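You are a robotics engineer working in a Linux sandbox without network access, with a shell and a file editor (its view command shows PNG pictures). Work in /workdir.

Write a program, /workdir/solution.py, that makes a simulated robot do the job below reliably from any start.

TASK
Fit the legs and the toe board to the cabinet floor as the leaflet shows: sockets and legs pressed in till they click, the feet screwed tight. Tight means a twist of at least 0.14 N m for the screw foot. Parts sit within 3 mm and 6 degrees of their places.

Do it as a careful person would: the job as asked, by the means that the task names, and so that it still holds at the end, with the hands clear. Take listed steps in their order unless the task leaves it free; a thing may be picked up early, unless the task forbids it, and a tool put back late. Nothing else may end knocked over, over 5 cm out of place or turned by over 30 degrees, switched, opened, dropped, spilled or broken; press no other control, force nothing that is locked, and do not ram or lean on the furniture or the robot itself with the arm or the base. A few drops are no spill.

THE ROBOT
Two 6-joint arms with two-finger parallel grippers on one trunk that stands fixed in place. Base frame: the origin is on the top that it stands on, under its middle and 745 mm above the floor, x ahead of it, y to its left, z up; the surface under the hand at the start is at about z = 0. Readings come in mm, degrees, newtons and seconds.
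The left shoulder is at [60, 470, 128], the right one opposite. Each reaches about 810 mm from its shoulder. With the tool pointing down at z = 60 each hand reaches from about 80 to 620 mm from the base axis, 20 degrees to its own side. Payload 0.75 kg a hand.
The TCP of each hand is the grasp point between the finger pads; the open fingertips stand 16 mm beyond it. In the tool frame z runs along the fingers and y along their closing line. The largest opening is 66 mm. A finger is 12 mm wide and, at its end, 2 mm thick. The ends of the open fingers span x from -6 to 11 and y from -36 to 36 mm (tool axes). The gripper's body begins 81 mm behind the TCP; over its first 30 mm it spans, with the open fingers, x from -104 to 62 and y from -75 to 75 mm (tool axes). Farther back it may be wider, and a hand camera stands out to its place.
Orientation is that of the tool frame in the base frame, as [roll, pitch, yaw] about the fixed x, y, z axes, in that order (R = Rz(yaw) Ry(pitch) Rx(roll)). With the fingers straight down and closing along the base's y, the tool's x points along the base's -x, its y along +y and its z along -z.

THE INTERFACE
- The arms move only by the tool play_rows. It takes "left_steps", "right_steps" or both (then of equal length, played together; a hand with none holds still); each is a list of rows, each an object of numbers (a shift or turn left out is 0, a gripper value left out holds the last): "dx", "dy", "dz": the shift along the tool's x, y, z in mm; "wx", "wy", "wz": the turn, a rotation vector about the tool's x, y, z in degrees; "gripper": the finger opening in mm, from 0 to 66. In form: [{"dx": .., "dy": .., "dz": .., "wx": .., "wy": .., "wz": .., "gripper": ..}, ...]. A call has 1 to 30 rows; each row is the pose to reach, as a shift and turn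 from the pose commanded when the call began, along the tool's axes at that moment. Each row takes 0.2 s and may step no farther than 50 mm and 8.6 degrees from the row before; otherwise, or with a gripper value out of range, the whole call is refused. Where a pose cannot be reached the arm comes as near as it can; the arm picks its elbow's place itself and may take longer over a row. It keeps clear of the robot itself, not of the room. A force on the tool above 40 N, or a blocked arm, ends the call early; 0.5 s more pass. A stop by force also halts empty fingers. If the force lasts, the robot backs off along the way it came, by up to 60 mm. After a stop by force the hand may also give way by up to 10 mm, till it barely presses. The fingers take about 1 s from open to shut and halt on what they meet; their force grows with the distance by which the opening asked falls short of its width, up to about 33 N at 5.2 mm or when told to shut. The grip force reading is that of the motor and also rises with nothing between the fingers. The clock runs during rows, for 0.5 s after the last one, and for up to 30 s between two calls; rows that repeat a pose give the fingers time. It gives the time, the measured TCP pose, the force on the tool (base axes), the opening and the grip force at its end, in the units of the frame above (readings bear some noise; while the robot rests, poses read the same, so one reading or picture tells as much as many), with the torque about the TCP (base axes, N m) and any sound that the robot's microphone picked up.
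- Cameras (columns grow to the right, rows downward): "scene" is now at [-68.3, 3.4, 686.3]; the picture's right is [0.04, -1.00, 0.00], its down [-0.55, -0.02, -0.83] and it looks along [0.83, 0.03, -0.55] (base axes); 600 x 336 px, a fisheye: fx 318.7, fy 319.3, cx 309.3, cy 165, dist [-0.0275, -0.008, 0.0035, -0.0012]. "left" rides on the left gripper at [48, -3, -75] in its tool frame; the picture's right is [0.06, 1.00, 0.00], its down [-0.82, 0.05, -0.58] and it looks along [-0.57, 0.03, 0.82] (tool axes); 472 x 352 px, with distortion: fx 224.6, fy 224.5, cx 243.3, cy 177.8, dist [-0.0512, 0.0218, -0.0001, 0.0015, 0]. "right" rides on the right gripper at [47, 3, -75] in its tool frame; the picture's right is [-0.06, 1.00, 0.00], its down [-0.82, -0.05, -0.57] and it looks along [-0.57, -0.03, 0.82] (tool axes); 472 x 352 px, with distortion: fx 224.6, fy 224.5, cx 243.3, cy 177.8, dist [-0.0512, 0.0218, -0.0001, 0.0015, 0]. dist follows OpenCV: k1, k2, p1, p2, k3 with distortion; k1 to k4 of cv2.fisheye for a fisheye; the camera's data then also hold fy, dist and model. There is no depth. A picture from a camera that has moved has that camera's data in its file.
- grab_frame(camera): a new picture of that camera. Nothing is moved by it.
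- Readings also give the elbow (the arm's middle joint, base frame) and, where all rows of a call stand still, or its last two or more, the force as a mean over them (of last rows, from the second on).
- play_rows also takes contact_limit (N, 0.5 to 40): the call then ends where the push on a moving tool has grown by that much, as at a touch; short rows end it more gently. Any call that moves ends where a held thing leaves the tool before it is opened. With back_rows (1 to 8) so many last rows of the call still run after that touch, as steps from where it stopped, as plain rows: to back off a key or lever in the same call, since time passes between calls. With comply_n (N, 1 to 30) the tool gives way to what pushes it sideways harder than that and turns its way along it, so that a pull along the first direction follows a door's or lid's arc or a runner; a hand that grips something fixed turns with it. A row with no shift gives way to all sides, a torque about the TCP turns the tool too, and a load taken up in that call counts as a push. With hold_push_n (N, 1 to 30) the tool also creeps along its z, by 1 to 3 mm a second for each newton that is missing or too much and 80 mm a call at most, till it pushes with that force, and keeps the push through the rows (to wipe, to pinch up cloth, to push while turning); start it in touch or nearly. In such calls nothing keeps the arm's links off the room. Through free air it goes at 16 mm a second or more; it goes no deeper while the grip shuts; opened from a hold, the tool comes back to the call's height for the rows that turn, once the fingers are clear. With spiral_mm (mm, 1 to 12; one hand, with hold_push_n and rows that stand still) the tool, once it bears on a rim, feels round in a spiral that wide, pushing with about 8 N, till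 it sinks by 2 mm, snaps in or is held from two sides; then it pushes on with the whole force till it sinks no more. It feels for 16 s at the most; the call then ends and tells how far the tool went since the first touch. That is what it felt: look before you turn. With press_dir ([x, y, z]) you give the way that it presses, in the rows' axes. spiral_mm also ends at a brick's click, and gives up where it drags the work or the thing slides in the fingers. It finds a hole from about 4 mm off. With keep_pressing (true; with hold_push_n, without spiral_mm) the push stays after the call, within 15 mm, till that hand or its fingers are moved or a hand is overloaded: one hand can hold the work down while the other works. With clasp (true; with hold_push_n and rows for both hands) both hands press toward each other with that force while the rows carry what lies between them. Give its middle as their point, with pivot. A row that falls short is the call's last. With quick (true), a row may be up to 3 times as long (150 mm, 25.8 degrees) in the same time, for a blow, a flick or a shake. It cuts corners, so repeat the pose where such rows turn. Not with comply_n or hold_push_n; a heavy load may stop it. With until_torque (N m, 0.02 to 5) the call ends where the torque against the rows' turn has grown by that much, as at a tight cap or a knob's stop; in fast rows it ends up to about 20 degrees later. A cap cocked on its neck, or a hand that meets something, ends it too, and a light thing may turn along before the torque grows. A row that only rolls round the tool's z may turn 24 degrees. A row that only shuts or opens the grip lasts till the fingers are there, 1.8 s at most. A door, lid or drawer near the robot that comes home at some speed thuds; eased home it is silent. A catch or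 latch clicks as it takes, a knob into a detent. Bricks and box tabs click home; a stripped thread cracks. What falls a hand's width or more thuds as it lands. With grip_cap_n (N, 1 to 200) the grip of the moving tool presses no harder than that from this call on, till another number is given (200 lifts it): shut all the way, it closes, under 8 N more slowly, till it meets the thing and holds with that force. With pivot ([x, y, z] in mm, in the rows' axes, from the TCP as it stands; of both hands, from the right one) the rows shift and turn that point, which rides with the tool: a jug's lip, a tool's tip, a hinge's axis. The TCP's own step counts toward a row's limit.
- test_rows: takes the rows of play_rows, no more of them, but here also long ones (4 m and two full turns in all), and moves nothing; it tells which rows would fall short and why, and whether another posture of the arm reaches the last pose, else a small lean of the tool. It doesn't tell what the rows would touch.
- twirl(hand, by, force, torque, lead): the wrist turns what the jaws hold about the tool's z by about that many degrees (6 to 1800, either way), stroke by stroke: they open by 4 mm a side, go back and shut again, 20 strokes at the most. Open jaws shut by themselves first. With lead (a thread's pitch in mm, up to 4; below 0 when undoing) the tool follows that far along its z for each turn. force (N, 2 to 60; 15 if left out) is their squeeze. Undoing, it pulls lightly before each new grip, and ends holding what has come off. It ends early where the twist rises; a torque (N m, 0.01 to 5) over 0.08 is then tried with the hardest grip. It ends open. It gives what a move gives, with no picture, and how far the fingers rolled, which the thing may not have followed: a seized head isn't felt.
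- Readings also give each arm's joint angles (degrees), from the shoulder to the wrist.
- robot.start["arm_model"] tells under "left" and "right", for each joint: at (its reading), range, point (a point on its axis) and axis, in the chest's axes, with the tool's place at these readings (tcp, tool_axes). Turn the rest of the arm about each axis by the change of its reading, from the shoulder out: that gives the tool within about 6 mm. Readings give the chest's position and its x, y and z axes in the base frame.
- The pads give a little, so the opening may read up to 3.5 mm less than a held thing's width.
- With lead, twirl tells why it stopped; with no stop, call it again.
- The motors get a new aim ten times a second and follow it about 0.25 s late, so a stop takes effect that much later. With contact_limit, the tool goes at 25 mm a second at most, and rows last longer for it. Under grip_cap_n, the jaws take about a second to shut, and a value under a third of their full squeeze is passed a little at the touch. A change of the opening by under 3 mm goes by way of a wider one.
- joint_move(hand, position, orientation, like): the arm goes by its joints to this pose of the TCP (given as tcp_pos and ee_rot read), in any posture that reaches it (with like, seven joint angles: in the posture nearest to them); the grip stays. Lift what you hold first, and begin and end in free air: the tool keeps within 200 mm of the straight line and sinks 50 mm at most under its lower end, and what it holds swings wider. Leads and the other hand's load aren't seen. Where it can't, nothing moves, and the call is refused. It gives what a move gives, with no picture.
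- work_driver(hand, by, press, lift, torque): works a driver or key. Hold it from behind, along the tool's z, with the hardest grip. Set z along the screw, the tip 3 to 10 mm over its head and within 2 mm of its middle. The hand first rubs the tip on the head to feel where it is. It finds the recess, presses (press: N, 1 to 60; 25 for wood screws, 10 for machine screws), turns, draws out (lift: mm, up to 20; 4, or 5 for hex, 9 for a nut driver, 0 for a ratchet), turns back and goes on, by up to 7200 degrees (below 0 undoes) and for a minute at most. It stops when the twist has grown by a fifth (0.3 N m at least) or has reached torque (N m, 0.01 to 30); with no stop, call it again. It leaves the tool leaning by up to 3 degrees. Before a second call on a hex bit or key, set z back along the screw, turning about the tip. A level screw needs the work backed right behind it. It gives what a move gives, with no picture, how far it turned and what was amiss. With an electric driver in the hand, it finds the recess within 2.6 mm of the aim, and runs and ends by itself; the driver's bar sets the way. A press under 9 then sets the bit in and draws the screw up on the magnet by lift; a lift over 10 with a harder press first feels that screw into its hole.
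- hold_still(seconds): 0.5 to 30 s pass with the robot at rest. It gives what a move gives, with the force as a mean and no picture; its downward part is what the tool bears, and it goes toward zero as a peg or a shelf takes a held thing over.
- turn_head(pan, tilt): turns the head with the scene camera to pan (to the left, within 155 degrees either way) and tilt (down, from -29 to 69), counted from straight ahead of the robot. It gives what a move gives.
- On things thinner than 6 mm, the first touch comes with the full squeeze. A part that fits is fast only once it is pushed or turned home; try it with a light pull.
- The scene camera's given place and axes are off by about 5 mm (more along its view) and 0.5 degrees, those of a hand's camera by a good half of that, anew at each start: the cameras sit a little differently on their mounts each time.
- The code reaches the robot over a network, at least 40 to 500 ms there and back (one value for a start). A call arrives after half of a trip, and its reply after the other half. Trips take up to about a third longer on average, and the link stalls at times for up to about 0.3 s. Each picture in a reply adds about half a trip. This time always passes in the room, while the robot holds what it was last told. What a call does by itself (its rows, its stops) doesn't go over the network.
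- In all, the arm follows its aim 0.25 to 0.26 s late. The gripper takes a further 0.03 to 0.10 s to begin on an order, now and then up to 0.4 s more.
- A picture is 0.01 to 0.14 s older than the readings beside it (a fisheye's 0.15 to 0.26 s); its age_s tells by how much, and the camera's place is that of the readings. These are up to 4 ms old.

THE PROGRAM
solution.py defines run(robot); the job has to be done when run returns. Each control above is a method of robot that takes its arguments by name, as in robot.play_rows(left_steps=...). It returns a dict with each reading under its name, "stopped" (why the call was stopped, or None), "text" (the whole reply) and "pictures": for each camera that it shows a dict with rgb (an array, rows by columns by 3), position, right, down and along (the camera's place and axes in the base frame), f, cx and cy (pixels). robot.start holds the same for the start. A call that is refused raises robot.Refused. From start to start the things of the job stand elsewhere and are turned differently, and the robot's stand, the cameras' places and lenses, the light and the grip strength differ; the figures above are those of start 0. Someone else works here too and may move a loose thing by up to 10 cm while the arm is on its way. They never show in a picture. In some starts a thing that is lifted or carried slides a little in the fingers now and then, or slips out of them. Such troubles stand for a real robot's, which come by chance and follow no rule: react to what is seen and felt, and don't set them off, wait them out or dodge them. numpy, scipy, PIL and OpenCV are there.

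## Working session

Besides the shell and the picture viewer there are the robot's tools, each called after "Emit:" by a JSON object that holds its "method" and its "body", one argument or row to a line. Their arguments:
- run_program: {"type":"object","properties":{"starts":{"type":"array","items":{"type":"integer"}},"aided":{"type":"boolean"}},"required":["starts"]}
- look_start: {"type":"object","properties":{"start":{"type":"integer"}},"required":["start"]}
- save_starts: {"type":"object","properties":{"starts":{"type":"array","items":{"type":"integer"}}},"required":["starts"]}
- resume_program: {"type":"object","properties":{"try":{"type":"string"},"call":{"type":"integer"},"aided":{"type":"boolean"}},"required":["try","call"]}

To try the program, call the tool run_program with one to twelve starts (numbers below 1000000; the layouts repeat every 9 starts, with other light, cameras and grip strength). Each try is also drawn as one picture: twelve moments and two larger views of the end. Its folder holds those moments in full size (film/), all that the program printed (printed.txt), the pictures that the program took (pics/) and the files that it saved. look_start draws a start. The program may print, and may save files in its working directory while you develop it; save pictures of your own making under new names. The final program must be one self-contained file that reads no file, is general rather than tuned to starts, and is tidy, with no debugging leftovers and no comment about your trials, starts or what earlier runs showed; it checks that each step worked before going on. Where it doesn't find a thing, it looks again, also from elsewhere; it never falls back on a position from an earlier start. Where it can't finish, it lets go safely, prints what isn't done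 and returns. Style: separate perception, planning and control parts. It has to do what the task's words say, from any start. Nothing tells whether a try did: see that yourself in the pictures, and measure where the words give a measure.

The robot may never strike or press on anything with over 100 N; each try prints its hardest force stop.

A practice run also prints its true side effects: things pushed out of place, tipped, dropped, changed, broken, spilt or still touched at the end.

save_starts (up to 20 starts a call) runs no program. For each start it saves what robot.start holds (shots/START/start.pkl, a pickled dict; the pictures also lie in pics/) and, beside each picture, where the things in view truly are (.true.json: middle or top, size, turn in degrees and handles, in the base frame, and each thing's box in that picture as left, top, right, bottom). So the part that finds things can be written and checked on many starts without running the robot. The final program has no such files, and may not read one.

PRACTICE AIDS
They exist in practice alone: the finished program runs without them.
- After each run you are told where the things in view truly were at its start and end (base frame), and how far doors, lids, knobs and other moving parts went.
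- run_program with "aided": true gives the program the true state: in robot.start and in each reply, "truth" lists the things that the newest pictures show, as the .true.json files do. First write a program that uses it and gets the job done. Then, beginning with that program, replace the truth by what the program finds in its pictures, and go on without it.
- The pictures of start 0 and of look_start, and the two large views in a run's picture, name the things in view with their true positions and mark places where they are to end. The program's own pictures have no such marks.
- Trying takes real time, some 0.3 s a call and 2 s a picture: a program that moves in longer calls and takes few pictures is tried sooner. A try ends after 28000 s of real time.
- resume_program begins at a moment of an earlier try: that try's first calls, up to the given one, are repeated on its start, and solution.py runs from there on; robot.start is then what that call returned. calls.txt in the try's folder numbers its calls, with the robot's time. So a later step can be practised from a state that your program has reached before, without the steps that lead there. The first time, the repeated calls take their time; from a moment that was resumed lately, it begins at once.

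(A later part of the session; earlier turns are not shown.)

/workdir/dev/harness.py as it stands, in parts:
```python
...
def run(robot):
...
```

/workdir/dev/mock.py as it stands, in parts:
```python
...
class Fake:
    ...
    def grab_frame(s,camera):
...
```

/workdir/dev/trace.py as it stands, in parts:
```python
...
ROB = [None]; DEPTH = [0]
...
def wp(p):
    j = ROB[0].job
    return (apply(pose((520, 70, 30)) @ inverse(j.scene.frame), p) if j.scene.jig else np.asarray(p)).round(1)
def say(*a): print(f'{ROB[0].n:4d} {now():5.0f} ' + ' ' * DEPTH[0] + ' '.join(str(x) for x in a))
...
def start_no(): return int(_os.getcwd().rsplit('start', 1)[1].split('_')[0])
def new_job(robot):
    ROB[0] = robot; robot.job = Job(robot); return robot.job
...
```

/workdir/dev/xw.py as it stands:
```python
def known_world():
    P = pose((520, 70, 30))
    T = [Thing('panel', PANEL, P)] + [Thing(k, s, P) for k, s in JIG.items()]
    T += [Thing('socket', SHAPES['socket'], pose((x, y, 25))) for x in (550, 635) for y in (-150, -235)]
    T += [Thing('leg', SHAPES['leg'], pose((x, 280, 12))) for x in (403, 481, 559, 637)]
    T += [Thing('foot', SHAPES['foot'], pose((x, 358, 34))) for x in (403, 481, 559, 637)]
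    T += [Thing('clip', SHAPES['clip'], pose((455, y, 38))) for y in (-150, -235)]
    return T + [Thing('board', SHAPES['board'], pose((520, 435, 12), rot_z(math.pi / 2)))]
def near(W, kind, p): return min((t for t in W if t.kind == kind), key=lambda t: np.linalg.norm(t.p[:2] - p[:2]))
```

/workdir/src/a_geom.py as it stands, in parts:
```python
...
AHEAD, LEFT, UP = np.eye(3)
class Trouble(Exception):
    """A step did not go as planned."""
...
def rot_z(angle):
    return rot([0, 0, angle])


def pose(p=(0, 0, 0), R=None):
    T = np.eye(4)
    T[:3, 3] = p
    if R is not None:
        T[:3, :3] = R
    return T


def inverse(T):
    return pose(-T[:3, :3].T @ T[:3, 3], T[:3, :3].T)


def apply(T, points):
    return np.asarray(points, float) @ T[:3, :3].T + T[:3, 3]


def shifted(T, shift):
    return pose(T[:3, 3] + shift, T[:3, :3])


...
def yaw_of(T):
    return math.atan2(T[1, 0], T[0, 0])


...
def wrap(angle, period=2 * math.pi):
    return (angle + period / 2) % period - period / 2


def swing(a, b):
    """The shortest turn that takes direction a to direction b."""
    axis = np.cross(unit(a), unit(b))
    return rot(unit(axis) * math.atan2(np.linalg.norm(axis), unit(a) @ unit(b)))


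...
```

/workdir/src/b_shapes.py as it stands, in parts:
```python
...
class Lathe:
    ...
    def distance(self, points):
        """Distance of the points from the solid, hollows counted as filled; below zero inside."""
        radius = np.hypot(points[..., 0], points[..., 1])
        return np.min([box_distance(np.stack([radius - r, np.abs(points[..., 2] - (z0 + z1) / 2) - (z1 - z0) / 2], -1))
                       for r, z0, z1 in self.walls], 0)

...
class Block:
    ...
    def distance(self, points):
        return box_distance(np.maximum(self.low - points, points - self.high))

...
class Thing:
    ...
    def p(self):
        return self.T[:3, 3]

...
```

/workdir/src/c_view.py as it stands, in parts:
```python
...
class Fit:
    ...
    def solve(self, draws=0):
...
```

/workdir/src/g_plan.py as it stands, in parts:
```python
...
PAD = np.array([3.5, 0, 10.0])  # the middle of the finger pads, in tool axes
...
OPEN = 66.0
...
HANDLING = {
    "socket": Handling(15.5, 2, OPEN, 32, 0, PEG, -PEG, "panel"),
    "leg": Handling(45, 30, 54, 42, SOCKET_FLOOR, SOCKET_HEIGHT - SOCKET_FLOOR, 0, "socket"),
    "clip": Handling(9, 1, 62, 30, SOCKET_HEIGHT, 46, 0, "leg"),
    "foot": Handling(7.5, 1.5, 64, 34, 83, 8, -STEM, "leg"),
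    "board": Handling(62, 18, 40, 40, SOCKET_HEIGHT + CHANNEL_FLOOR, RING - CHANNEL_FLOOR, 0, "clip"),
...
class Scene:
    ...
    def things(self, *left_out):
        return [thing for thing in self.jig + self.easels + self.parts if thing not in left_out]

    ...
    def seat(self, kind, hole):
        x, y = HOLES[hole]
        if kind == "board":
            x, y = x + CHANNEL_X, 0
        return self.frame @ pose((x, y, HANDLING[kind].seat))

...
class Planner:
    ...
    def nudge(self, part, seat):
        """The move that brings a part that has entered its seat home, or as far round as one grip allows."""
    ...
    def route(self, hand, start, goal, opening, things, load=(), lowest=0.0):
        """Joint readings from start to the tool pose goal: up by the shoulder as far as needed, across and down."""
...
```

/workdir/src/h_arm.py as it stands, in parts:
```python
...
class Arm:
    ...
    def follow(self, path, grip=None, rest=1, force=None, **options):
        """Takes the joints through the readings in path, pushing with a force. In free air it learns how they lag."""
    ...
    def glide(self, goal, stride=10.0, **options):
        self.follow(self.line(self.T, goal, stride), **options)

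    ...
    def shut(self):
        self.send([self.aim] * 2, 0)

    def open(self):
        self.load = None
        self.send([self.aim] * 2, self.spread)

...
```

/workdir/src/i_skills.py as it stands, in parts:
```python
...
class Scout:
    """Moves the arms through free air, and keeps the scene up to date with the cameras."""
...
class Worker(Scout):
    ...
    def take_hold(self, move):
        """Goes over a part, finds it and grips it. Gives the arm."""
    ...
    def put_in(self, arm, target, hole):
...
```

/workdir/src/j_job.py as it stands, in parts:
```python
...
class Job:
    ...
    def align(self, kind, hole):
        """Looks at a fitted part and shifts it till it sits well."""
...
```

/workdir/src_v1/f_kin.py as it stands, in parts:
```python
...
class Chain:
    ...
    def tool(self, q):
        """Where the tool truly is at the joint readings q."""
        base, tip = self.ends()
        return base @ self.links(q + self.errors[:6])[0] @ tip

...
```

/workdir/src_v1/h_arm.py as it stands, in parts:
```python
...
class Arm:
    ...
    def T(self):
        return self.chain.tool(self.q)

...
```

```bash
cd /workdir; cat src/j_job.py; cat dev/harness.py dev/trace.py dev/x9.py
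```

```text
# ======================================================================================
# The job, in the leaflet's order
# ======================================================================================

STEPS = ([("fit", kind, hole) for kind in ("socket", "leg", "clip") for hole in PLACES[kind]]
         + [("tighten", "foot", hole) for hole in PLACES["foot"]] + [("fit", "board", 0)]
         + [("align", kind, hole) for kind in ("foot", "board") for hole in PLACES[kind]])
CORNERS = ("near left", "near right", "far left", "far right")
ATTEMPTS = 5
ALLOWED = (3.0, 6.0)  # mm and degrees that a part may be off its place
WANTED = {"clip": (3.0, 2.2), "foot": (2.0, 6.0), "board": (1.8, 6.0)}


class Job:
    def __init__(self, robot):
        self.worker = Worker(robot)
        self.scene, self.planner = self.worker.scene, self.worker.planner
        self.troubled = False

    def prepare(self):
        self.worker.survey()
        for hand in ("left", "right"):
            self.worker.calibrate(hand)
        if self.scene.missing():
            self.worker.take_stock()

    def fit(self, kind, hole):
        worker, scene = self.worker, self.scene
        if kind == "board":
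            for near in NEAR_HOLES:
                self.align("clip", near)
        seat = scene.seat(kind, hole)
        for _ in range(5):
            if (kind, hole) in scene.fitted:
                return
            entered = [part for part in scene.loose() if part.kind == kind and half_in(part, seat)]
            if entered:
                worker.reseat(entered[0], seat, hole)
            else:
                move = self.planner.next_move(kind, seat)
                arm = worker.pick(move)
                if move.last:
                    worker.put_in(arm, move.target, hole)
                else:
                    worker.put_down(arm, move.target)
        raise Trouble(f"the {kind} does not get to its place")

    def tighten(self, kind, hole):
        self.fit(kind, hole)
        self.worker.screw(self.scene.fitted[kind, hole], self.scene.seat(kind, hole))

    def align(self, kind, hole):
        """Looks at a fitted part and shifts it till it sits well."""
        part, seat = self.scene.fitted[kind, hole], self.scene.seat(kind, hole)
        for tries_left in (3, 2, 1, 0):
            self.worker.regard(part)
            offset = part.p - seat[:3, 3]
            offset[2] = max(offset[2], 0)
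            off = np.array([np.linalg.norm(offset), math.degrees(abs(turn_to(part, seat)))])
            if (off < (WANTED[kind] if tries_left else ALLOWED)).all():
                return
            if tries_left:
                self.worker.reseat(part, seat, hole)
        raise Trouble(f"the {kind} is {off[0]:.1f} mm and {off[1]:.1f} degrees off its place")

    def attempt(self, step, *arguments):
        """Does a step; after a trouble it frees the hands, takes stock and tries again. Tells whether it is done."""
        for _ in range(ATTEMPTS):
            try:
                if self.troubled:
                    self.worker.free_hands()
                    if arguments:
                        self.worker.take_stock()
                    self.troubled = False
                step(*arguments)
                return True
            except (Trouble, np.linalg.LinAlgError) as trouble:
                print(f"trouble: {trouble}")
                self.troubled = True
        return False

    def stand_clear(self):
        for arm in self.worker.arms.values():
            self.worker.park(arm)

    def run(self, steps=STEPS):
        undone = list(steps)
        if self.attempt(self.prepare):
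            for verb, kind, hole in steps:
                if self.attempt(getattr(self, verb), kind, hole):
                    undone.remove((verb, kind, hole))
                elif (kind, hole) not in self.scene.fitted:
                    break
        self.attempt(self.stand_clear)
        for verb, kind, hole in undone:
            print(f"not done: {verb} the {kind}" + (f" at the {CORNERS[hole]}" if kind != "board" else ""))
        if not undone:
            print("done: sockets, legs, clips, feet and toe board are fitted")


def run(robot):
    Job(robot).run()


# ---- development harness ----
import pickle as _pk, os as _os, sys as _sys, traceback as _tb, time as _tm
np.set_printoptions(precision=2, suppress=True, linewidth=220)
class Rec:
    def __init__(s, robot):
        s._r = robot; s.start = robot.start; s.Refused = robot.Refused; s.log = []; s.n = 0; s.truth = None; s.t = 0; s.job = None; s.spy = 0
    def __getattr__(s, name):
        if name.startswith('_'): raise AttributeError(name)
        f = getattr(s._r, name)
        def call(**k):
            s.n += 1
            r = f(**k)
            s.t = r.get('time_s', s.t)
            if 'truth' in r and r['truth']: s.truth = r['truth']
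            s.log.append((s.n, name, k, {a: b for a, b in r.items() if a != 'text' or r.get('stopped') or r.get('heard')}))
            return r
        return call
    def __getstate__(s): return {}
class _P(_pk.Pickler):
    def persistent_id(s, o):
        if isinstance(o, Rec): return 'robot'
        if isinstance(o, type) and globals().get(o.__name__) is o and o.__name__ not in ('Rotation',): return 'class:' + o.__name__
        for tab in ('SHAPES', 'JIG'):
            for k, v in globals()[tab].items():
                if o is v: return tab + ':' + k
        if o is PANEL: return 'class:PANEL'
class _U(_pk.Unpickler):
    def persistent_load(s, i):
        if i == 'robot': return s.robot
        a, b = i.split(':')
        return globals()[b] if a == 'class' else globals()[a][b]
def checkpoint(robot, obj, tag=''):
    with open(f'state_{robot.n}.pkl', 'wb') as f: _P(f).dump((robot.n, obj))
def restore(robot, fn):
    with open(fn, 'rb') as f:
        u = _U(f); u.robot = robot; robot.n, obj = u.load()
    return obj
def draw(v, fit, s=2, gam=0.8):
    im = cv2.resize((255 * (np.clip(v.rgb, 0, 255) / 255) ** gam).astype(np.uint8), None, fx=s, fy=s, interpolation=cv2.INTER_CUBIC)
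    cs, _ = cv2.findContours(cv2.resize(v.mask.astype(np.uint8), None, fx=s, fy=s), cv2.RETR_LIST, cv2.CHAIN_APPROX_SIMPLE); cv2.drawContours(im, cs, -1, (0, 255, 255), 1)
    for f in (fit if isinstance(fit, list) else [fit]):
        if f is None or f.edges is None or len(f.edges.owner) == 0: continue
        uv, n = f.edges.in_picture(f.view)
        for p, m in zip(uv, f.matched):
            cv2.circle(im, tuple(int(c) for c in np.round(((p + 0.5) * s - 0.5) * 16)), 20, (0, 255, 0) if m > 0.3 else (255, 0, 0), -1, cv2.LINE_AA, 4)
    return np.ascontiguousarray(im[::-1, ::-1]) if not v.fisheye else im
def shot(robot, fit, tag=''):
    cv2.imwrite(f'fit_{robot.n:04d}{tag}.jpg', draw(fit.view, fit)[:, :, ::-1], [1, 92])
def tw(t): return np.r_[t[:3], np.degrees(t[3:])].round(2)
def run(robot):
    rec = Rec(robot)
    try:
        main(rec)
    except Exception:
        print(_tb.format_exc()[-900:])
    finally:
        print('cpu', round(_tm.process_time()), 'time', rec.t, 'calls', rec.n)
        with open('log.pkl', 'wb') as f: _pk.dump(rec.log, f)


# ---- tracing ----
ROB = [None]; DEPTH = [0]
def now(): return ROB[0].t
def true_of(th):
    """aided: the true origin, yaw and tilt of the part nearest to th, in the program's world"""
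    r = ROB[0]; word = {'clip': 'clip', 'socket': 'socket', 'leg': 'cabinet leg', 'foot': 'foot', 'board': 'board'}.get(th.kind)
    c = [t for t in (r.truth or []) if word and word in t['name']]
    if not c or not getattr(r, 'job', None) or not r.job.scene.jig: return ''
    B = pose((520, 70, 30)) @ inverse(r.job.scene.frame); m = apply(B, th.middle)
    t = min(c, key=lambda t: np.linalg.norm(np.array(t['centre']) - m))
    return f"est-true {(m - t['centre']).round(1)} true {t['centre']} y{t['yaw']} t{t['tilt']}"
def wp(p):
    j = ROB[0].job
    return (apply(pose((520, 70, 30)) @ inverse(j.scene.frame), p) if j.scene.jig else np.asarray(p)).round(1)
def say(*a): print(f'{ROB[0].n:4d} {now():5.0f} ' + ' ' * DEPTH[0] + ' '.join(str(x) for x in a))
def trace(cls, name, before=None, after=None):
    f = getattr(cls, name)
    def g(s, *a, **k):
        if before: say(name, before(s, *a, **k))
        DEPTH[0] += 1
        try: r = f(s, *a, **k)
        except Trouble as e:
            DEPTH[0] -= 1
            if not getattr(e, 'told', 0): say('!!', name, type(e).__name__, e); e.told = 1
            raise
        DEPTH[0] -= 1
        if after:
            text = after(s, r, *a, **k)
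            if not (isinstance(text, str) and text == ''): say(name + '>', text)
        return r
    setattr(cls, name, g)
def pd(th): return f"{th.kind} {wp(th.p)} lean {np.degrees(th.T[:2, 2]).round(1)}" + ('' if th.kind in ROUND else f" yaw {math.degrees(yaw_of(inverse(ROB[0].job.scene.frame) @ th.T)):.1f}")
def look_after(s, fit, scene, free=(), draws=0):
    shot(ROB[0], fit)
    ROB[0].log.append((ROB[0].n, 'state', {}, dict(hand=s.hand, cam=fit.view.T, tool=s.T, mount=s.mount, opening=s.opening, W=[(t.kind, t.T.copy()) for t in scene.things()], free=[scene.things().index(t) for t in free])))
    return f"{s.hand[0]} {tw(fit.state[:6]).round(1)} sup {fit.support():.2f}/{len(fit.found())} " + ' | '.join(f"{pd(t)} {fit.support(t):.2f}/{len(fit.found(t))} {true_of(t)}" for t in free)
def tool_desc(arm, T):
    d = T[:3, 3] - arm.chain.shoulder
    return f"tilt {math.degrees(math.acos(-T[2, 2])):.0f} daz {math.degrees(wrap(math.atan2(T[1, 1], T[0, 1]) - math.pi / 2 - math.atan2(d[1], d[0]))):.0f}"
trace(Arm, 'look', None, look_after)
trace(Arm, 'settle', None, lambda s, r, goal, a, h, point=PAD, **k: (apply(s.T, point) - apply(goal, point)).round(1))
trace(Arm, 'bear', None, lambda s, r, goal, push, *a: f"{push} miss {(apply(s.T, PAD) - apply(goal, PAD)).round(1)} z {s.load.p[2] if s.load else 0:.1f} F {s.force} w {s.opening} {s.sounds}")
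trace(Arm, 'resync', None, lambda s, r: s.in_step)
trace(Worker, 'take_hold', lambda s, m: f"{m.hand} cost {m.cost:.1f} {pd(m.part)} {tool_desc(s.arms[m.hand], m.part.T @ m.grasp)}", lambda s, arm, m: f"w {arm.opening} miss {(apply(arm.T, PAD) - apply(m.part.T @ m.grasp, PAD)).round(1)}")
trace(Worker, 'put_down', lambda s, arm, T: f"{wp(T[:3, 3])} z-axis {T[:3, 2].round(1)} {tool_desc(arm, T @ inverse(arm.hold))}")
trace(Worker, 'put_in', lambda s, arm, T, h: f"{wp(T[:3, 3])} {tool_desc(arm, T @ inverse(arm.hold))}")
trace(Worker, 'reseat', lambda s, part, T, h: pd(part))
trace(Worker, 'free_hand', lambda s, arm: f"{arm.hand} {arm.load and pd(arm.load)} w {arm.opening}")
trace(Worker, 'screw', lambda s, foot, seat: pd(foot))
trace(Scout, 'regard', lambda s, part: pd(part), lambda s, r, part: f"{pd(part)} {part.support:.2f} {true_of(part)}")
trace(Scout, 'examine', lambda s, place: wp(place), lambda s, r, place: f"missing {s.scene.missing()} last {pd(s.scene.parts[-1])} {s.scene.parts[-1].support:.2f} {true_of(s.scene.parts[-1])}")
trace(Scout, 'glance', None, lambda s, r, *a: (cv2.imwrite(f'fit_{ROB[0].n:04d}.jpg', draw(r.view, Fit(r.view, s.scene.things(), wanted=s.scene.easels + s.scene.parts).solve())[:, :, ::-1]), f"easel {[(wp(e.p), round(e.support, 2)) for e in s.scene.easels]} missing {s.scene.missing()}")[1])
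trace(Scout, 'survey', None, lambda s, r: f"{s.scene.frame[:3, 3].round()} missing {s.scene.missing()}")
trace(Scout, 'calibrate', None, lambda s, r, h: tw(gap(s.arms[h].mount, s.arms[h].read_mount)))
trace(Finder, 'find', None, lambda s, r, wanted, area, seats=None: '' if seats is None else [f"{pd(t)} z{t.T[2, 2]:.2f} sup {t.support:.2f}" for t in r])
_second = second_opinion
def second_opinion(fit, thing, doubt, starts):
    T = thing.T; _second(fit, thing, doubt, starts)
    if thing.T is not T: say('  second opinion', pd(thing), f'{thing.support:.2f}', true_of(thing))
def stroke_after(s, r, arm, centre, tilt, start, end, push):
    o = f"{np.degrees([tilt, start, end, r[0]]).round()} push {push} stop {r[1]} miss {(apply(arm.T, PAD) - centre).round(1)} {arm.sounds}"
    if ROB[0].truth and getattr(ROB[0], 'spy', 0) and push:
        o += stack(arm, centre)
    return o
trace(Worker, 'stroke', None, stroke_after)
for _v in ('fit', 'tighten', 'align'): trace(Job, _v, lambda s, k, h: f'==== {k} {h}', lambda s, r, k, h: checkpoint(ROB[0], s, f'{k} {h}') or 'ok')
def start_no(): return int(_os.getcwd().rsplit('start', 1)[1].split('_')[0])
def new_job(robot):
    ROB[0] = robot; robot.job = Job(robot); return robot.job
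def resume_job(robot, fn, call=None):
    ROB[0] = robot; job = robot.job = restore(robot, '/workdir/runs/' + fn)
    if call is not None:
        robot.n = call
        for arm in job.worker.arms.values():
            arm.take(robot.start); arm.aim = arm.q.copy(); arm.in_step = False
    robot.truth = robot.start.get('truth'); robot.t = robot.start.get('time_s', 0)
    return job
def stack(arm, centre):
    r = ROB[0]; r.grab_frame(camera=arm.hand)
    d = {t['name'].split()[-1][:3]: t for t in r.truth if np.hypot(*(np.array(t['centre']) - wp(centre))[:2]) < 25}
    y = lambda k: d[k]['yaw'] if k in d else float('nan')
    return f"leg {y('leg'):.0f} foot-leg {(y('foo') - y('leg') + 180) % 360 - 180:.0f} leg-soc {(y('leg') - y('soc') + 180) % 360 - 180:.0f} clip {y('cli'):.0f} foot {d.get('foo', {}).get('centre')}"


def main(robot):
    job = new_job(robot); robot.spy = 1
    job.run()
```

```bash
cd /workdir; cat dev/mock.py
```

```text
"""usage: mock.py extra.py start [slip spec]; runs in /tmp/mock/000_startN"""
import sys,os,pickle,glob,time
d=f'/tmp/mock/000_start{sys.argv[2]}'; os.makedirs(d,exist_ok=True); [os.remove(f) for f in glob.glob(d+'/*')]
for f in sorted(glob.glob('/workdir/src/*.py'))+['/workdir/dev/harness.py','/workdir/dev/trace.py','/workdir/dev/xw.py',sys.argv[1]]:
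    exec(compile(open(f).read(),f,'exec'))
os.chdir(d)
NAMES={'socket':'leg socket','leg':'cabinet leg','foot':'screw foot','clip':'toe clip','board':'short toe board'}
class Fake:
    class Refused(Exception): pass
    def __init__(s,seed,events):
        s.start=pickle.load(open('/workdir/shots/0/start.pkl','rb')); s.rng=np.random.default_rng(seed); s.t=0; s.events=events; s.carry=0
        s.W=known_world()+[Thing('easel',SHAPES['easel'],pose((177,{6:187,8:172}.get(seed%9,25),0)))]
        s.a={h:Arm(s,h) for h in ('left','right')}; s.true={h:Chain(s.start,h) for h in s.a}; s.held={h:None for h in s.a}; s.fixed=set()
        for h,a in s.a.items(): s.true[h].errors=s.rng.normal(size=18)*Chain.FIRST_DOUBT*np.r_[np.ones(12)*0.5,np.zeros(6)]
        s.head=(2.1,33.5); s.start['pictures']={k:dict(v) for k,v in s.start['pictures'].items()}
    def reply(s,stopped=None,heard=None):
        r={'stopped':stopped,'time_s':s.t,'text':''}
        if heard: r['heard']=heard
        for h,a in s.a.items():
            T=a.chain.links(a.q)[0]
            r.update({h+'_grip_width':round(a.opening,1),h+'_wrist_force':[0,0,0],h+'_moment':[0,0,0],h+'_tcp_pos':T[:3,3].round(1).tolist(),
              h+'_ee_rot':Rotation.from_matrix(T[:3,:3]).as_euler('xyz',degrees=True).round(1).tolist(),h+'_joint angles':np.insert(np.degrees(a.q*a.signs),2,0).round(1).tolist()})
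        return r
    def floor(s,th):
        """lowest origin z, and whether that is a seat"""
        for hx,hy in HOLES:
            c=np.array([520+hx+(CHANNEL_X if th.kind=='board' else 0),70+(0 if th.kind=='board' else hy)]); H=HANDLING[th.kind]; s.c=c; off=np.linalg.norm(th.p[:2]-c)
            if off<2.5 or off<8 and th.p[2]<30+H.seat+H.entry-3 or th in s.fixed and off<20: return 30+H.seat-getattr(th,'down',0),True
            if off<10: return 30+H.seat+H.entry,False
        top,i=tops_under(s.W[:8],th.p[None,:2]); nest=NESTS.get(th.kind,('',0))
        return top[0]+(nest[1] if s.W[i[0]].kind==nest[0] and th.T[2,2]>0.95 else stand_height(th.kind,th.T[:3,:3])),False
    def drop(s,h,rest=None,shift=(0,0),yaw=0):
        th=s.held[h][0]; s.held[h]=None
        if rest is not None:
            th.T=pose(th.p+[*shift,0],attitude(rest,yaw)); top=tops_under(s.W[:8],th.middle[None,:2])[0][0]; th.T[2,3]=top+stand_height(th.kind,th.T[:3,:3]); return
        z,seat=s.floor(th)
        if th.T[2,2]>0.97: th.T=pose(th.p,swing(th.T[:3,2],UP)@th.T[:3,:3])
        th.T[2,3]=z
        if seat: s.fixed.add(th)
        elif th.kind=='clip' and th.T[2,2]>0.99: th.T=th.T@TIPPING['clip']
    def play_rows(s,until_torque=None,**k):
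        h='left' if 'left_steps' in k else 'right'; a=s.a[h]; rows=k[h+'_steps']; O=a.chain.links(a.aim)[0]; heard=None; prev=O; assert 0<len(rows)<=30
        for n,r in enumerate(rows):
            T=O@pose([r['dx'],r['dy'],r['dz']],rot(np.radians([r['wx'],r['wy'],r['wz']]))); g=gap(T,prev); prev=T
            if np.linalg.norm(g[:3])>50 or np.degrees(np.linalg.norm(g[3:]))>8.6: raise s.Refused('row too long')
            a.aim=a.chain.solve(T); assert np.isfinite(a.aim).all(); s.t+=0.2
            load=a.chain.weight_torques(a.aim); play=(a.PLAY+a.PLAY_UNDER_LOAD*np.abs(load))*s.rng.uniform(0.8,1.2,6); eq=a.aim+a.SAG*load
            a.q=np.clip(a.q,eq-play,eq+play); tool=s.true[h].tool(a.q)
            if s.held[h]:
                th,H=s.held[h]; old=th.T; th.T=tool@H; z,seat=s.floor(th)
                if th in s.fixed and th.kind=='foot':
                    th.down=min(8.5,getattr(th,'down',0)-wrap(yaw_of(th.T)-yaw_of(old))/2/math.pi*2.83); th.T[2,3]=113-th.down
                    if until_torque and th.down>=8.5 and n>3: a.aim=a.q.copy(); return s.reply('the torque grew')
                elif th.p[2]<z:
                    if seat and z-th.p[2]>8 and th.kind in('socket','leg') and th not in s.fixed: heard='snap'; s.fixed.add(th)
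                    a.q=s.true[h].solve(shifted(tool,(z-th.p[2])*UP)); th.T[2,3]=z
                if seat and th.kind!='board' and th.p[2]<30+HANDLING[th.kind].seat+HANDLING[th.kind].entry-3:
                    d=np.r_[s.c-th.p[:2],0]; d*=max(0,1-0.7/np.linalg.norm(d)); th.T=shifted(th.T,d); a.q=s.true[h].solve(shifted(s.true[h].tool(a.q),d))
                    if th.kind=='foot' and abs(yaw_of(th.T)-yaw_of(old))>0.01 and getattr(th,'down',0)>=8.5:
                        for c in s.W:
                            if c.kind=='clip' and np.linalg.norm(c.p[:2]-th.p[:2])<5: c.T=c.T@pose(R=rot_z(-0.04))
                ev=s.events.get(s.carry)
                if ev and np.linalg.norm(th.p-s.origin)>ev[0]:
                    del s.events[s.carry]
                    if ev[1]=='slide': s.held[h]=(th,nudged(H,np.array(ev[2])))
                    else: s.drop(h,*ev[1:]); a.opening=0; a.aim=a.q.copy(); print('DROPPED',th.kind,th.p); return s.reply('the held thing left the tool')
                others=[t for t in s.W if t is not th]
            else: others=s.W
            m,rad=arm_balls(s.true[h],a.q,a.opening); c=clearance(m,rad,others)
            if c<-2 and not getattr(s,'warned',0)>s.t-3: print('   COLLISION',h,round(float(c),1),[t.kind for t in others if clearance(m,rad,[t])<-2],tool[:3,3]); s.warned=s.t
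            if 'gripper' in r:
                if r['gripper']<5 and not s.held[h]:
                    c=[t for t in s.W[8:-1] if t.distance(apply(tool,PAD))<1]; a.opening=0; s.t+=1
                    if c:
                        th=c[0]; H=inverse(tool)@th.T; ys=np.linspace(-33,33,67); ins=ys[th.distance(apply(tool,PAD+ys[:,None]*LEFT))<0.5]; H[1,3]-=ins.mean(); s.held[h]=(th,H); a.opening=np.ptp(ins)-1; s.origin=th.p.copy(); s.carry+=th not in s.fixed
                elif r['gripper']>=5:
                    if s.held[h]: s.drop(h); s.t+=1
                    a.opening=r['gripper']
        s.t+=0.8; return s.reply(heard=heard)
    def joint_move(s,hand,position,orientation,like):
        a=s.a[hand]; a.aim=a.chain.solve(pose(position,Rotation.from_euler('xyz',orientation,degrees=True).as_matrix())); s.t+=1; return s.reply()
    def turn_head(s,pan,tilt): s.head=(pan,tilt); s.t+=1; return s.reply()
    def hold_still(s,seconds): s.t+=seconds; return s.reply()
    def grab_frame(s,camera):
        p=dict(s.start['pictures'][camera]); s.t+=0.4
        if camera=='scene':
            R=rot_z(math.radians(s.head[0]))@rot([0,math.radians(s.head[1]),0])@np.array([[0,0,1],[-1,0,0],[0,-1,0.]]); C=pose(p['position'],R); true=nudged(C,np.r_[3,-4,2,0.005,-0.006,0.004])
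        else: a=s.a[camera]; C=a.chain.links(a.q)[0]@a.read_mount; true=s.true[camera].tool(a.q)@a.read_mount
        p.update(position=C[:3,3],right=C[:3,0],down=C[:3,1],along=C[:3,2]); v=View(p); v.T=true
        k=1 if camera=='scene' else 2; u,w=np.meshgrid(np.arange(0,v.width,k)+(k-1)/2,np.arange(0,v.height,k)+(k-1)/2)
        _,c,i=cast(s.W,true[:3,3],v.rays(np.stack([u,w],-1))); c[i<0]=(110,85,60); im=cv2.resize(c.reshape(*u.shape,3),(v.width,v.height))
        if camera!='scene':
            for pts,_ in finger_lines(a.opening,slice(None)): cv2.fillPoly(im,[np.round(v.pixels(apply(inverse(a.read_mount),pts))*16).astype(np.int32)],(46,45,46),cv2.LINE_AA,4)
        p['rgb']=np.clip(im+s.rng.normal(size=im.shape)*2,0,255).astype(np.uint8)
        return {'pictures':{camera:p},'truth':[dict(name=NAMES[t.kind],centre=t.middle.round().tolist(),yaw=round(math.degrees(yaw_of(t.T))),tilt=round(math.degrees(lean_of(t.T)))) for t in s.W[8:-1]]}
F=Fake(int(sys.argv[2]),eval(sys.argv[3]) if len(sys.argv)>3 else {})
run(F)
print('END',[(t.kind[:2],*t.p.round().astype(int).tolist()) for t in F.W[8:-1]])
```

```bash
cd /workdir/dev; python3 - <<'E'
s=open('mock.py').read()
s=s.replace("""c=[t for t in s.W[8:-1] if t.distance(apply(tool,PAD))<1]; a.opening=0; s.t+=1""",
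"""ys=np.linspace(-33,33,67); width=lambda t:(t.distance(apply(tool,PAD+ys[:,None]*LEFT))<0.5).sum()
                    c=sorted([t for t in s.W[8:-1] if t.distance(apply(tool,PAD))<1],key=lambda t:-width(t)); a.opening=0; s.t+=1""")
s=s.replace("""if seat and th.kind!='board' and th.p[2]<30+HANDLING[th.kind].seat+HANDLING[th.kind].entry-3:
                    d=np.r_[s.c-th.p[:2],0]; d*=max(0,1-0.7/np.linalg.norm(d)); th.T=shifted(th.T,d); a.q=s.true[h].solve(shifted(s.true[h].tool(a.q),d))""",
"""if seat and th.kind!='board' and th.p[2]<30+HANDLING[th.kind].seat+HANDLING[th.kind].entry-3:
                    d=np.r_[s.c-th.p[:2],0]; d*=max(0,1-0.7/np.linalg.norm(d)); th.T=shifted(th.T,d); a.q=s.true[h].solve(th.T@inverse(H))""")
s=s.replace("""                others=[t for t in s.W if t is not th]""","""                others=[t for t in s.W if t is not th]; tool=s.true[h].tool(a.q)""")
open('mock.py','w').write(s)
E
export OMP_NUM_THREADS=1 OPENBLAS_NUM_THREADS=1
(timeout 560 python3 mock.py /workdir/dev/x9.py 6 > /tmp/m6.txt 2>&1 &) ; timeout 560 python3 mock.py /workdir/dev/x9.py 8 > /tmp/m8.txt 2>&1; sleep 10; grep -E "====|!!|trouble|COLL|done|END|Error|reseat|regard>" /tmp/m6.txt | cut -c1-200 | tail -60
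```

```text
  27    47 fit ==== socket 2
  59   111 fit ==== socket 0
  92   178 fit ==== socket 3
 108   209 fit ==== socket 1
 124   236 fit ==== leg 3
 156   302 fit ==== leg 1
 188   367 fit ==== leg 2
 204   398 fit ==== leg 0
 221   427 fit ==== clip 0
 254   493 fit ==== clip 1
  print('END',[(t.kind[:2],*t.p.round().astype(int).tolist()) for t in F.W[8:-1]])
 272   528 tighten ==== foot 3
 272   528  fit ==== foot 3
trouble: SVD did not converge
trouble: SVD did not converge
trouble: SVD did not converge
trouble: SVD did not converge
trouble: SVD did not converge
trouble: SVD did not converge
trouble: SVD did not converge
trouble: SVD did not converge
trouble: SVD did not converge
trouble: SVD did not converge
trouble: SVD did not converge
trouble: SVD did not converge
trouble: SVD did not converge
trouble: SVD did not converge
trouble: SVD did not converge
not done: tighten the foot at the far right
not done: tighten the foot at the near right
not done: tighten the foot at the far left
not done: tighten the foot at the near left
not done: fit the board
not done: align the foot at the far right
not done: align the foot at the near right
not done: align the foot at the far left
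not done: align the foot at the near left
not done: align the board
END [('so', 604, -35, 30), ('so', 475, -35, 30), ('so', 605, 175, 30), ('so', 475, 175, 30), ('le', 475, 175, 34), ('le', 605, 175, 34), ('le', 475, -35, 34), ('le', 605, -35, 34), ('fo', 403, 358, 34
```

```bash
cd /workdir/dev; sed -n '/tighten ==== foot 3/,+40p' /tmp/m6.txt | cut -c1-220; head -5 /tmp/m6.txt | cut -c1-200; grep -n "Warn" -A1 /tmp/m6.txt | head
```

```text
 272   528 tighten ==== foot 3
 272   528  fit ==== foot 3
 272   528   take_hold left cost 5.8 foot [636.7 357.6  34. ] lean [-0. -0.] tilt 36 daz 22
 275   538    look> l [-0.  0.  0.  0. -0.  0.] sup 0.94/185 foot [636.9 358.   34. ] lean [ 0. -0.] 0.91/111 est-true [-0.1  0.  -0.4] true [637.0, 358.0, 32.0] y0 t0
 277   541    settle> [ 0.  -0.1 -0.5]
 278   543   take_hold> w 47.0 miss [ 0.   0.1 -0.5]
 279   545   put_down [450.  70.  49.] z-axis [0. 0. 1.] tilt 36 daz 17
 281   551    look> l [ 0.1 -0.1 -0.   0.   0.  -0. ] sup 0.94/473 foot [450.   69.9  60.5] lean [ 0.  -0.2] 0.90/114 est-true [-0.  -0.1  0.1] true [450.0, 70.0, 58.0] y-40 t0
 283   554    bear> 1.0 miss [-0.7  0.5  1. ] z 49.0 F [0 0 0] w 47.0 []
 287   560    look> l [-0. -0.  0.  0. -0. -0.] sup 0.93/540 foot [449.5  70.1  49. ] lean [-0.  0.] 0.92/120 est-true [-0.5  0.1 -0.4] true [450.0, 70.0, 47.0] y-40 t0
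 287   560   take_hold right cost 1.4 foot [449.5  70.1  49. ] lean [-0.  0.] tilt 42 daz -15
 290   572    look> r [ 0.   0.1 -0.   0.  -0.   0.1] sup 0.91/529 foot [449.4  70.   49. ] lean [0. 0.] 0.92/121 est-true [-0.6  0.  -0.4] true [450.0, 70.0, 47.0] y-40 t0
 293   577    settle> [-0.1 -0.2 -1. ]
 294   579   take_hold> w 46.0 miss [-0.1 -0.2 -1. ]
 295   581   put_in [605. -35. 113.] tilt 42 daz 1
 297   585    look> r [-0.  -0.1  0.1  0.   0.   0. ] sup 0.89/326 foot [605.4 -35.2 131.8] lean [-0.   0.4] 0.79/80 est-true [ 0.4 -0.2 -0.6] true [605.0, -35.0, 130.0] y-40 t0 | leg [605.1 -34.8  33.8] lean [-0.1  0. ]
 298   586    settle> [0.1 0.2 1.4]
 299   588    bear> 2 miss [-0.4 -0.5 -2.2] z 112.8 F [0 0 0] w 46.0 []
 300   590    bear> 1.0 miss [-0.2 -0.2 -0.2] z 112.8 F [0 0 0] w 46.0 []
 304   596    look> r [ 0.  0. -0. -0.  0. -0.] sup 0.89/275 foot [604.9 -35.1 113. ] lean [-0.  0.] 0.85/91 est-true [-0.1 -0.1 -0.4] true [605.0, -35.0, 111.0] y-40 t0
 304   596  fit> ok
 304   596  screw foot [604.9 -35.1 113. ] lean [-0.  0.]
 306   600   look> r [-0.   0.1  0.  -0.1 -0.   0. ] sup 0.89/418 foot [604.9 -35.3 113. ] lean [-0.1  0.1] 0.86/103 est-true [-0.1 -0.3 -0.4] true [605.0, -35.0, 111.0] y-40 t0
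 308   603    settle> [0.2 0.  0.8]
 311   611   stroke> [54. 79. -1. 80.] push 0 stop False miss [ 0.1 -0.1  0.1] []
 312   614    settle> [-0.   0.   1.8]
 315   621   stroke> [54. 79. -1. 80.] push 0 stop False miss [ 0.2 -0.1  0.4] []
 316   625    settle> [-0.2  0.1 -1.3]
 319   632   stroke> [54. 79. -1. 80.] push 0 stop False miss [ 0.1 -0.1 -1.7] []
 320   635    settle> [-0.1 -0.1 -0.3]
 323   643   stroke> [54. 79. -1. 80.] push 0 stop False miss [-0.  -0.  -0.9] []
 324   646    settle> [0.1 0.1 2.3]
 327   654   stroke> [54. 79. -1. 80.] push 0 stop False miss [ 0.4 -0.2  0.9] []
 328   657    settle> [-0.2  0.2 -0.9]
 331   665   stroke> [54. 79. -1. 80.] push 0 stop False miss [-0.1 -0.1 -1.1] []
 332   668    settle> [ 0.1 -0.1 -1.4]
 335   675   stroke> [54. 79. -1. 80.] push 0 stop False miss [ 0.4 -0.2 -0.9] []
 336   679    settle> [-0.2 -0.  -0.3]
 339   686   stroke> [54. 79. -1. 80.] push 0 stop False miss [ 0.  -0.2 -1.2] []
 340   689    settle> [-0.2 -0.  -0.7]
 343   697   stroke> [54. 79. -1. 80.] push 0 stop False miss [ 0.2 -0.3 -1.2] []
   1     1  resync> True
   3     6  resync> True
  10    13  glance> easel [(array([177.2, 187.2,   0. ]), np.float64(0.95))] missing {'socket': 4, 'leg': 4, 'clip': 2, 'foot': 4, 'board': 1}
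  10    13 survey> [509.  68.  30.] missing {}
  12    17  look> l [-13.8  -2.1  -0.3   0.7   1.5   1.9] sup 0.93/369 
183: 263   514   look> r [-0.1  0.   0.  -0.   0.  -0. ] sup 0.96/606 clip [475.1 -35.4 115.2] lean [-0.1 -0.1] yaw -0.1 0.96/273 est-true [ 0.1 -0.3  0.2] true [459.0, -35.0, 108.0] y0 t0 | leg [475.1 -34.9  33.9] lean [-0.2  0. ] 0.83/56 est-true [-0.   0.1 -0.3] true [475.0, -35.0, 68.0] y-40 t0
numpy/linalg/_linalg.py:2431: RuntimeWarning: invalid value encountered in det
184-  r = _umath_linalg.det(a, signature=signature)
185:/workdir/dev/mock.py:99: RuntimeWarning: invalid value encountered in cast
186-  print('END',[(t.kind[:2],*t.p.round().astype(int).tolist()) for t in F.W[8:-1]])
```

```bash
cd /workdir/dev; python3 - <<'E'
s=open('mock.py').read()
s=s.replace("or th in s.fixed and off<20:","or th in s.fixed and off<60:")
s=s.replace("d*=max(0,1-0.7/np.linalg.norm(d)); th.T=shifted(th.T,d);","d*=max(0,1-0.7/(1e-9+np.linalg.norm(d))); th.T=pose(th.p+d,swing(th.T[:3,2],UP)@th.T[:3,:3]);")
open('mock.py','w').write(s)
E
export OMP_NUM_THREADS=1 OPENBLAS_NUM_THREADS=1
(timeout 560 python3 mock.py /workdir/dev/x9.py 6 > /tmp/m6.txt 2>&1 &) ; timeout 560 python3 mock.py /workdir/dev/x9.py 8 > /tmp/m8.txt 2>&1; sleep 10; grep -E "====|!!|trouble|COLL|done|END|Error|reseat|regard>" /tmp/m6.txt | cut -c1-200 | tail -n +11 | head -60
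```

```text
 276   534 tighten ==== foot 3
 276   534  fit ==== foot 3
 389   788 tighten ==== foot 1
 389   788  fit ==== foot 1
 481  1004 tighten ==== foot 2
 481  1004  fit ==== foot 2
 571  1211 tighten ==== foot 0
 571  1211  fit ==== foot 0
 638  1370 fit ==== board 0
 638  1370  align ==== clip 0
 641  1374   regard> clip [475.4 175.1  55.7] lean [-0.  -0.4] yaw -17.7 0.92 est-true [ 0.2 -0.  -0.2] true [460.0, 180.0, 49.0] y-18 t0
 641  1374   reseat clip [475.4 175.1  55.7] lean [-0.  -0.4] yaw -17.7
 654  1396   regard> clip [475.  175.1  55.9] lean [-0.  -0.2] yaw 0.1 0.91 est-true [ 0.   0.1 -0.1] true [459.0, 175.0, 49.0] y0 t0
 654  1396  align ==== clip 1
 656  1400   regard> clip [474.9 -35.   55.8] lean [ 0.1 -0.7] yaw -18.1 0.88 est-true [ 0.6  0.1 -0.1] true [459.0, -30.0, 49.0] y-18 t0
 656  1400   reseat clip [474.9 -35.   55.8] lean [ 0.1 -0.7] yaw -18.1
 669  1429   regard> clip [474.6 -35.5  56. ] lean [ 0.  -0.2] yaw 0.1 0.90 est-true [-0.4 -0.5  0. ] true [459.0, -35.0, 49.0] y0 t0
 690  1470 align ==== foot 3
 692  1474  regard> foot [604.1 -35.7 104.4] lean [-0.3 -0.1] 0.53 est-true [-0.9  0.3 -0. ] true [605.0, -36.0, 102.0] y-79 t0
 692  1474 align ==== foot 1
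 694  1477  regard> foot [474.8 -35.5 104.5] lean [ 0.3 -0.2] 0.80 est-true [-0.3  0.5  0.1] true [475.0, -36.0, 102.0] y-90 t0
 694  1477 align ==== foot 2
 696  1481  regard> foot [604.5 175.3 104.4] lean [-0.1  0. ] 0.88 est-true [0.6 0.3 0. ] true [604.0, 175.0, 102.0] y-84 t0
 696  1481 align ==== foot 0
 698  1484  regard> foot [474.2 175.5 104.5] lean [-0.2 -0.2] 0.87 est-true [0.2 0.5 0.1] true [474.0, 175.0, 102.0] y-83 t0
 698  1484 align ==== board 0
 700  1487  regard> board [430.5  70.3  32.9] lean [0. 0.] yaw 0.0 0.84 est-true [-0.5  0.3 -0.1] true [431.0, 70.0, 73.0] y0 t0
done: sockets, legs, clips, feet and toe board are fitted
END [('so', 604, -35, 30), ('so', 475, -36, 30), ('so', 604, 175, 30), ('so', 474, 175, 30), ('le', 474, 175, 34), ('le', 604, 175, 34), ('le', 475, -36, 34), ('le', 604, -35, 34), ('fo', 474, 175, 10
```

```bash
cd /workdir; python3 - <<'E'
s=open('dev/harness.py').read()
s=s.replace("s.job = None; s.spy = 0","s.job = None; s.spy = 0; s.limit = 1e9")
s=s.replace("            s.n += 1\n            r = f(**k)","            if s.t > s.limit: raise TimeUp()\n            s.n += 1\n            r = f(**k)")
s=s.replace("class Rec:","class TimeUp(Exception): pass\nclass Rec:")
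s=s.replace("    except Exception:\n","    except TimeUp:\n        print('time up')\n    except Exception:\n")
open('dev/harness.py','w').write(s)
E
cat > dev/xdrop.py <<'E'


DROPS = {}
_go = Scout.go
RNG = np.random.default_rng(start_no())
def go_and_drop(s, arm, goal, opening=None, lowest=0.0):
    kind = arm.load and arm.load.kind
    plan = DROPS.get(kind)
    if plan and plan.pop(0):
        path = s.planner.route(arm.hand, arm.q, goal, arm.opening, s.scene.things(arm.load), [apply(arm.hold, arm.load.shape.skin)], lowest)
        k = int(RNG.uniform(0.1, 0.9) * len(path)); part, spread_ = arm.load, arm.spread
        arm.follow(path[:k + 1], rest=0)
        arm.load = None
        arm.follow(list(path[k:k + 3]), grip=OPEN, rest=1); part.T = arm.T @ arm.hold
        arm.shut(); arm.load = part; arm.spread = spread_; arm.in_step = False
        say('DROPPED', kind, wp(part.p), arm.sounds)
        if ROB[0].truth is not None:
            ROB[0].grab_frame(camera='scene')
            word = {'leg': 'cabinet leg'}.get(kind, kind)
            say('   now', [(t['centre'], t['yaw'], t['tilt']) for t in ROB[0].truth if word in t['name']])
        raise Trouble('dropped on purpose')
    return _go(s, arm, goal, opening, lowest)
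Scout.go = go_and_drop
def fits(*spec): return [('fit', k, h) for k, hs in spec for h in hs]
E
cat > dev/x10.py <<'E'


def redo_board(job, count):
    w = job.worker
    for i in range(count):
        board = job.scene.fitted.pop(('board', 0)); seat = job.scene.seat('board', 0)
        move = job.planner.nudge(board, seat)
        arm = w.take_hold(move)
        arm.glide(shifted(arm.T, 55 * UP), 6)
        w.put_in(arm, seat @ pose(R=rot_z(wrap(yaw_of(board.T) - yaw_of(seat)) - wrap(yaw_of(board.T) - yaw_of(seat), math.pi))), 0)
        job.align('board', 0)
def main(robot):
    job = new_job(robot); robot.spy = 1; robot.limit = 620
    n = start_no() // 9 - 11
    base = fits(('socket', (0, 1)), ('leg', (1, 0)), ('clip', (0, 1)))
    if n < 3:
        job.run(base + (fits(('foot', (1, 0))) if n else []) + fits(('board', (0,))) + [('align', 'board', 0)])
        redo_board(job, 4)
    elif n == 3:
        DROPS.update(socket=[1, 0, 0, 0, 1, 0, 0, 0, 1, 0, 0, 0, 1]); job.run(fits(('socket', (2, 0, 3, 1))))
    elif n == 4:
        DROPS.update(leg=[1, 0, 0, 0, 0, 1, 0, 0, 0, 1, 0, 0, 0, 1]); job.run(fits(('socket', (3, 1)), ('leg', (3, 1)), ('socket', (0,)), ('leg', (0,))))
    elif n == 5:
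        DROPS.update(leg=[0, 1, 0, 0, 0, 1, 0, 0, 1, 0, 0, 1], socket=[0, 1, 0, 0, 0, 1]); job.run(fits(('socket', (2, 0)), ('leg', (2, 0))))
    elif n == 6:
        DROPS.update(clip=[1, 0, 1, 0, 1, 0, 0, 0, 1]); job.run(fits(('socket', (1,)), ('leg', (1,)), ('clip', (1,)), ('socket', (0,)), ('leg', (0,)), ('clip', (0,))))
    elif n == 7:
        DROPS.update(foot=[1, 0, 1, 0, 1, 0, 0, 0, 1]); job.run(fits(('socket', (0,)), ('leg', (0,)), ('foot', (0,)), ('socket', (1,)), ('leg', (1,)), ('foot', (1,))))
    elif n == 8:
        job.run(fits(('socket', (2,)), ('leg', (2,))) + [('tighten', 'foot', 2), ('align', 'foot', 2)])
    elif n == 9:
        job.run(fits(('socket', (3,)), ('leg', (3,))) + [('tighten', 'foot', 3), ('align', 'foot', 3)])
    elif n == 10:
        job.run(fits(('socket', (1,)), ('leg', (1,)), ('clip', (1,))) + [('tighten', 'foot', 1), ('align', 'clip', 1), ('align', 'foot', 1)])
    elif n == 11:
        job.run(fits(('socket', (0,)), ('leg', (0,)), ('clip', (0,))) + [('tighten', 'foot', 0), ('align', 'clip', 0), ('align', 'foot', 0)])
E
cat dev/xdrop.py dev/x10.py > /tmp/x10.py
cd dev; export OMP_NUM_THREADS=1 OPENBLAS_NUM_THREADS=1
(timeout 560 python3 mock.py /tmp/x10.py 109 > /tmp/m6.txt 2>&1 &) ; timeout 560 python3 mock.py /tmp/x10.py 135 > /tmp/m8.txt 2>&1; sleep 5; for f in /tmp/m6.txt /tmp/m8.txt; do grep -E "====|!!|trouble|COLL|done|END|Error|reseat|regard>|DROP|examine|find>|cpu|File" $f | cut -c1-200 | head -50; done
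```

```text
  File "/workdir/dev/mock.py", line 5, in <module>
  File "/tmp/x10.py", line 5, in <module>
  File "/workdir/dev/trace.py", line 69, in start_no
IndexError: list index out of range
  File "/workdir/dev/mock.py", line 5, in <module>
  File "/tmp/x10.py", line 5, in <module>
  File "/workdir/dev/trace.py", line 69, in start_no
IndexError: list index out of range
```

```bash
cd /workdir; sed -i 's/^RNG = .*/RNG = np.random.default_rng(0)/; s/^DROPS = {}/DROPS = {}/' dev/xdrop.py; sed -i 's/        k = int(RNG.uniform(0.1, 0.9)/        k = int(np.random.default_rng(start_no() + ROB[0].n).uniform(0.1, 0.9)/; /^RNG = /d' dev/xdrop.py
cat dev/xdrop.py dev/x10.py > /tmp/x10.py
cd dev; export OMP_NUM_THREADS=1 OPENBLAS_NUM_THREADS=1
(timeout 560 python3 mock.py /tmp/x10.py 109 > /tmp/m6.txt 2>&1 &) ; timeout 560 python3 mock.py /tmp/x10.py 135 > /tmp/m8.txt 2>&1; sleep 5; for f in /tmp/m6.txt /tmp/m8.txt; do grep -E "====|!!|trouble|COLL|done|END|Error|reseat|regard>|DROP|examine|find>|cpu|File" $f | cut -c1-200 | head -50; done
```

```text
  27    47 fit ==== socket 0
  58   105 fit ==== socket 1
  74   136 fit ==== leg 1
  91   171 fit ==== leg 0
 108   200 fit ==== clip 0
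 141   267 fit ==== clip 1
 159   301 fit ==== foot 1
 174   333 fit ==== foot 0
 189   361 fit ==== board 0
 189   361  align ==== clip 0
 191   365   regard> clip [474.9 174.8  56. ] lean [-0.3  0.1] yaw -0.2 0.90 est-true [-0.1 -0.1 -0. ] true [459.0, 175.0, 49.0] y0 t0
 191   365  align ==== clip 1
 193   369   regard> clip [474.7 -35.6  55.9] lean [ 0.  -0.2] yaw -0.1 0.91 est-true [-0.4  0.5 -0.1] true [459.0, -36.0, 49.0] y0 t0
 213   408 align ==== board 0
 215   412  regard> board [430.5  69.4  33.1] lean [-0.1 -0.1] yaw 0.0 0.93 est-true [-0.5 -0.6  0.1] true [431.0, 70.0, 73.0] y0 t0
done: sockets, legs, clips, feet and toe board are fitted
 235   450 align ==== board 0
  27    48 fit ==== socket 3
  44    77 fit ==== socket 1
  60   104 fit ==== leg 3
  69   130   DROPPED leg [605.2 -34.9  67.7] []
  70   130  !! put_in Trouble dropped on purpose
trouble: dropped on purpose
  78   144 find> ['leg [607.6 -17.2  30. ] lean [0. 0.] z1.00 sup 0.64']
  78   144 examine [607.6 -17.2  63.7]
  80   149  find> ['leg [607.6 -16.4  30. ] lean [ 0. -0.] z1.00 sup 0.85']
  80   149 examine> missing {} last leg [607.6 -16.4  30. ] lean [ 0. -0.] 0.85 est-true [ 0.6  0.6 -0.3] true [607.0, -17.0, 64.0] y-95 t0
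  80   149 fit ==== leg 3
  95   173 fit ==== leg 1
 112   208 fit ==== socket 0
 146   278 fit ==== leg 0
done: sockets, legs, clips, feet and toe board are fitted
cpu 24 time 310.89999999999566 calls 164
END [('so', 550, -150, 25), ('so', 475, -36, 30), ('so', 474, 175, 30), ('so', 604, -35, 30), ('le', 403, 280, 12), ('le', 474, 175, 34), ('le', 604, -35, 34), ('le', 475, -34, 34), ('fo', 403, 358, 3
```

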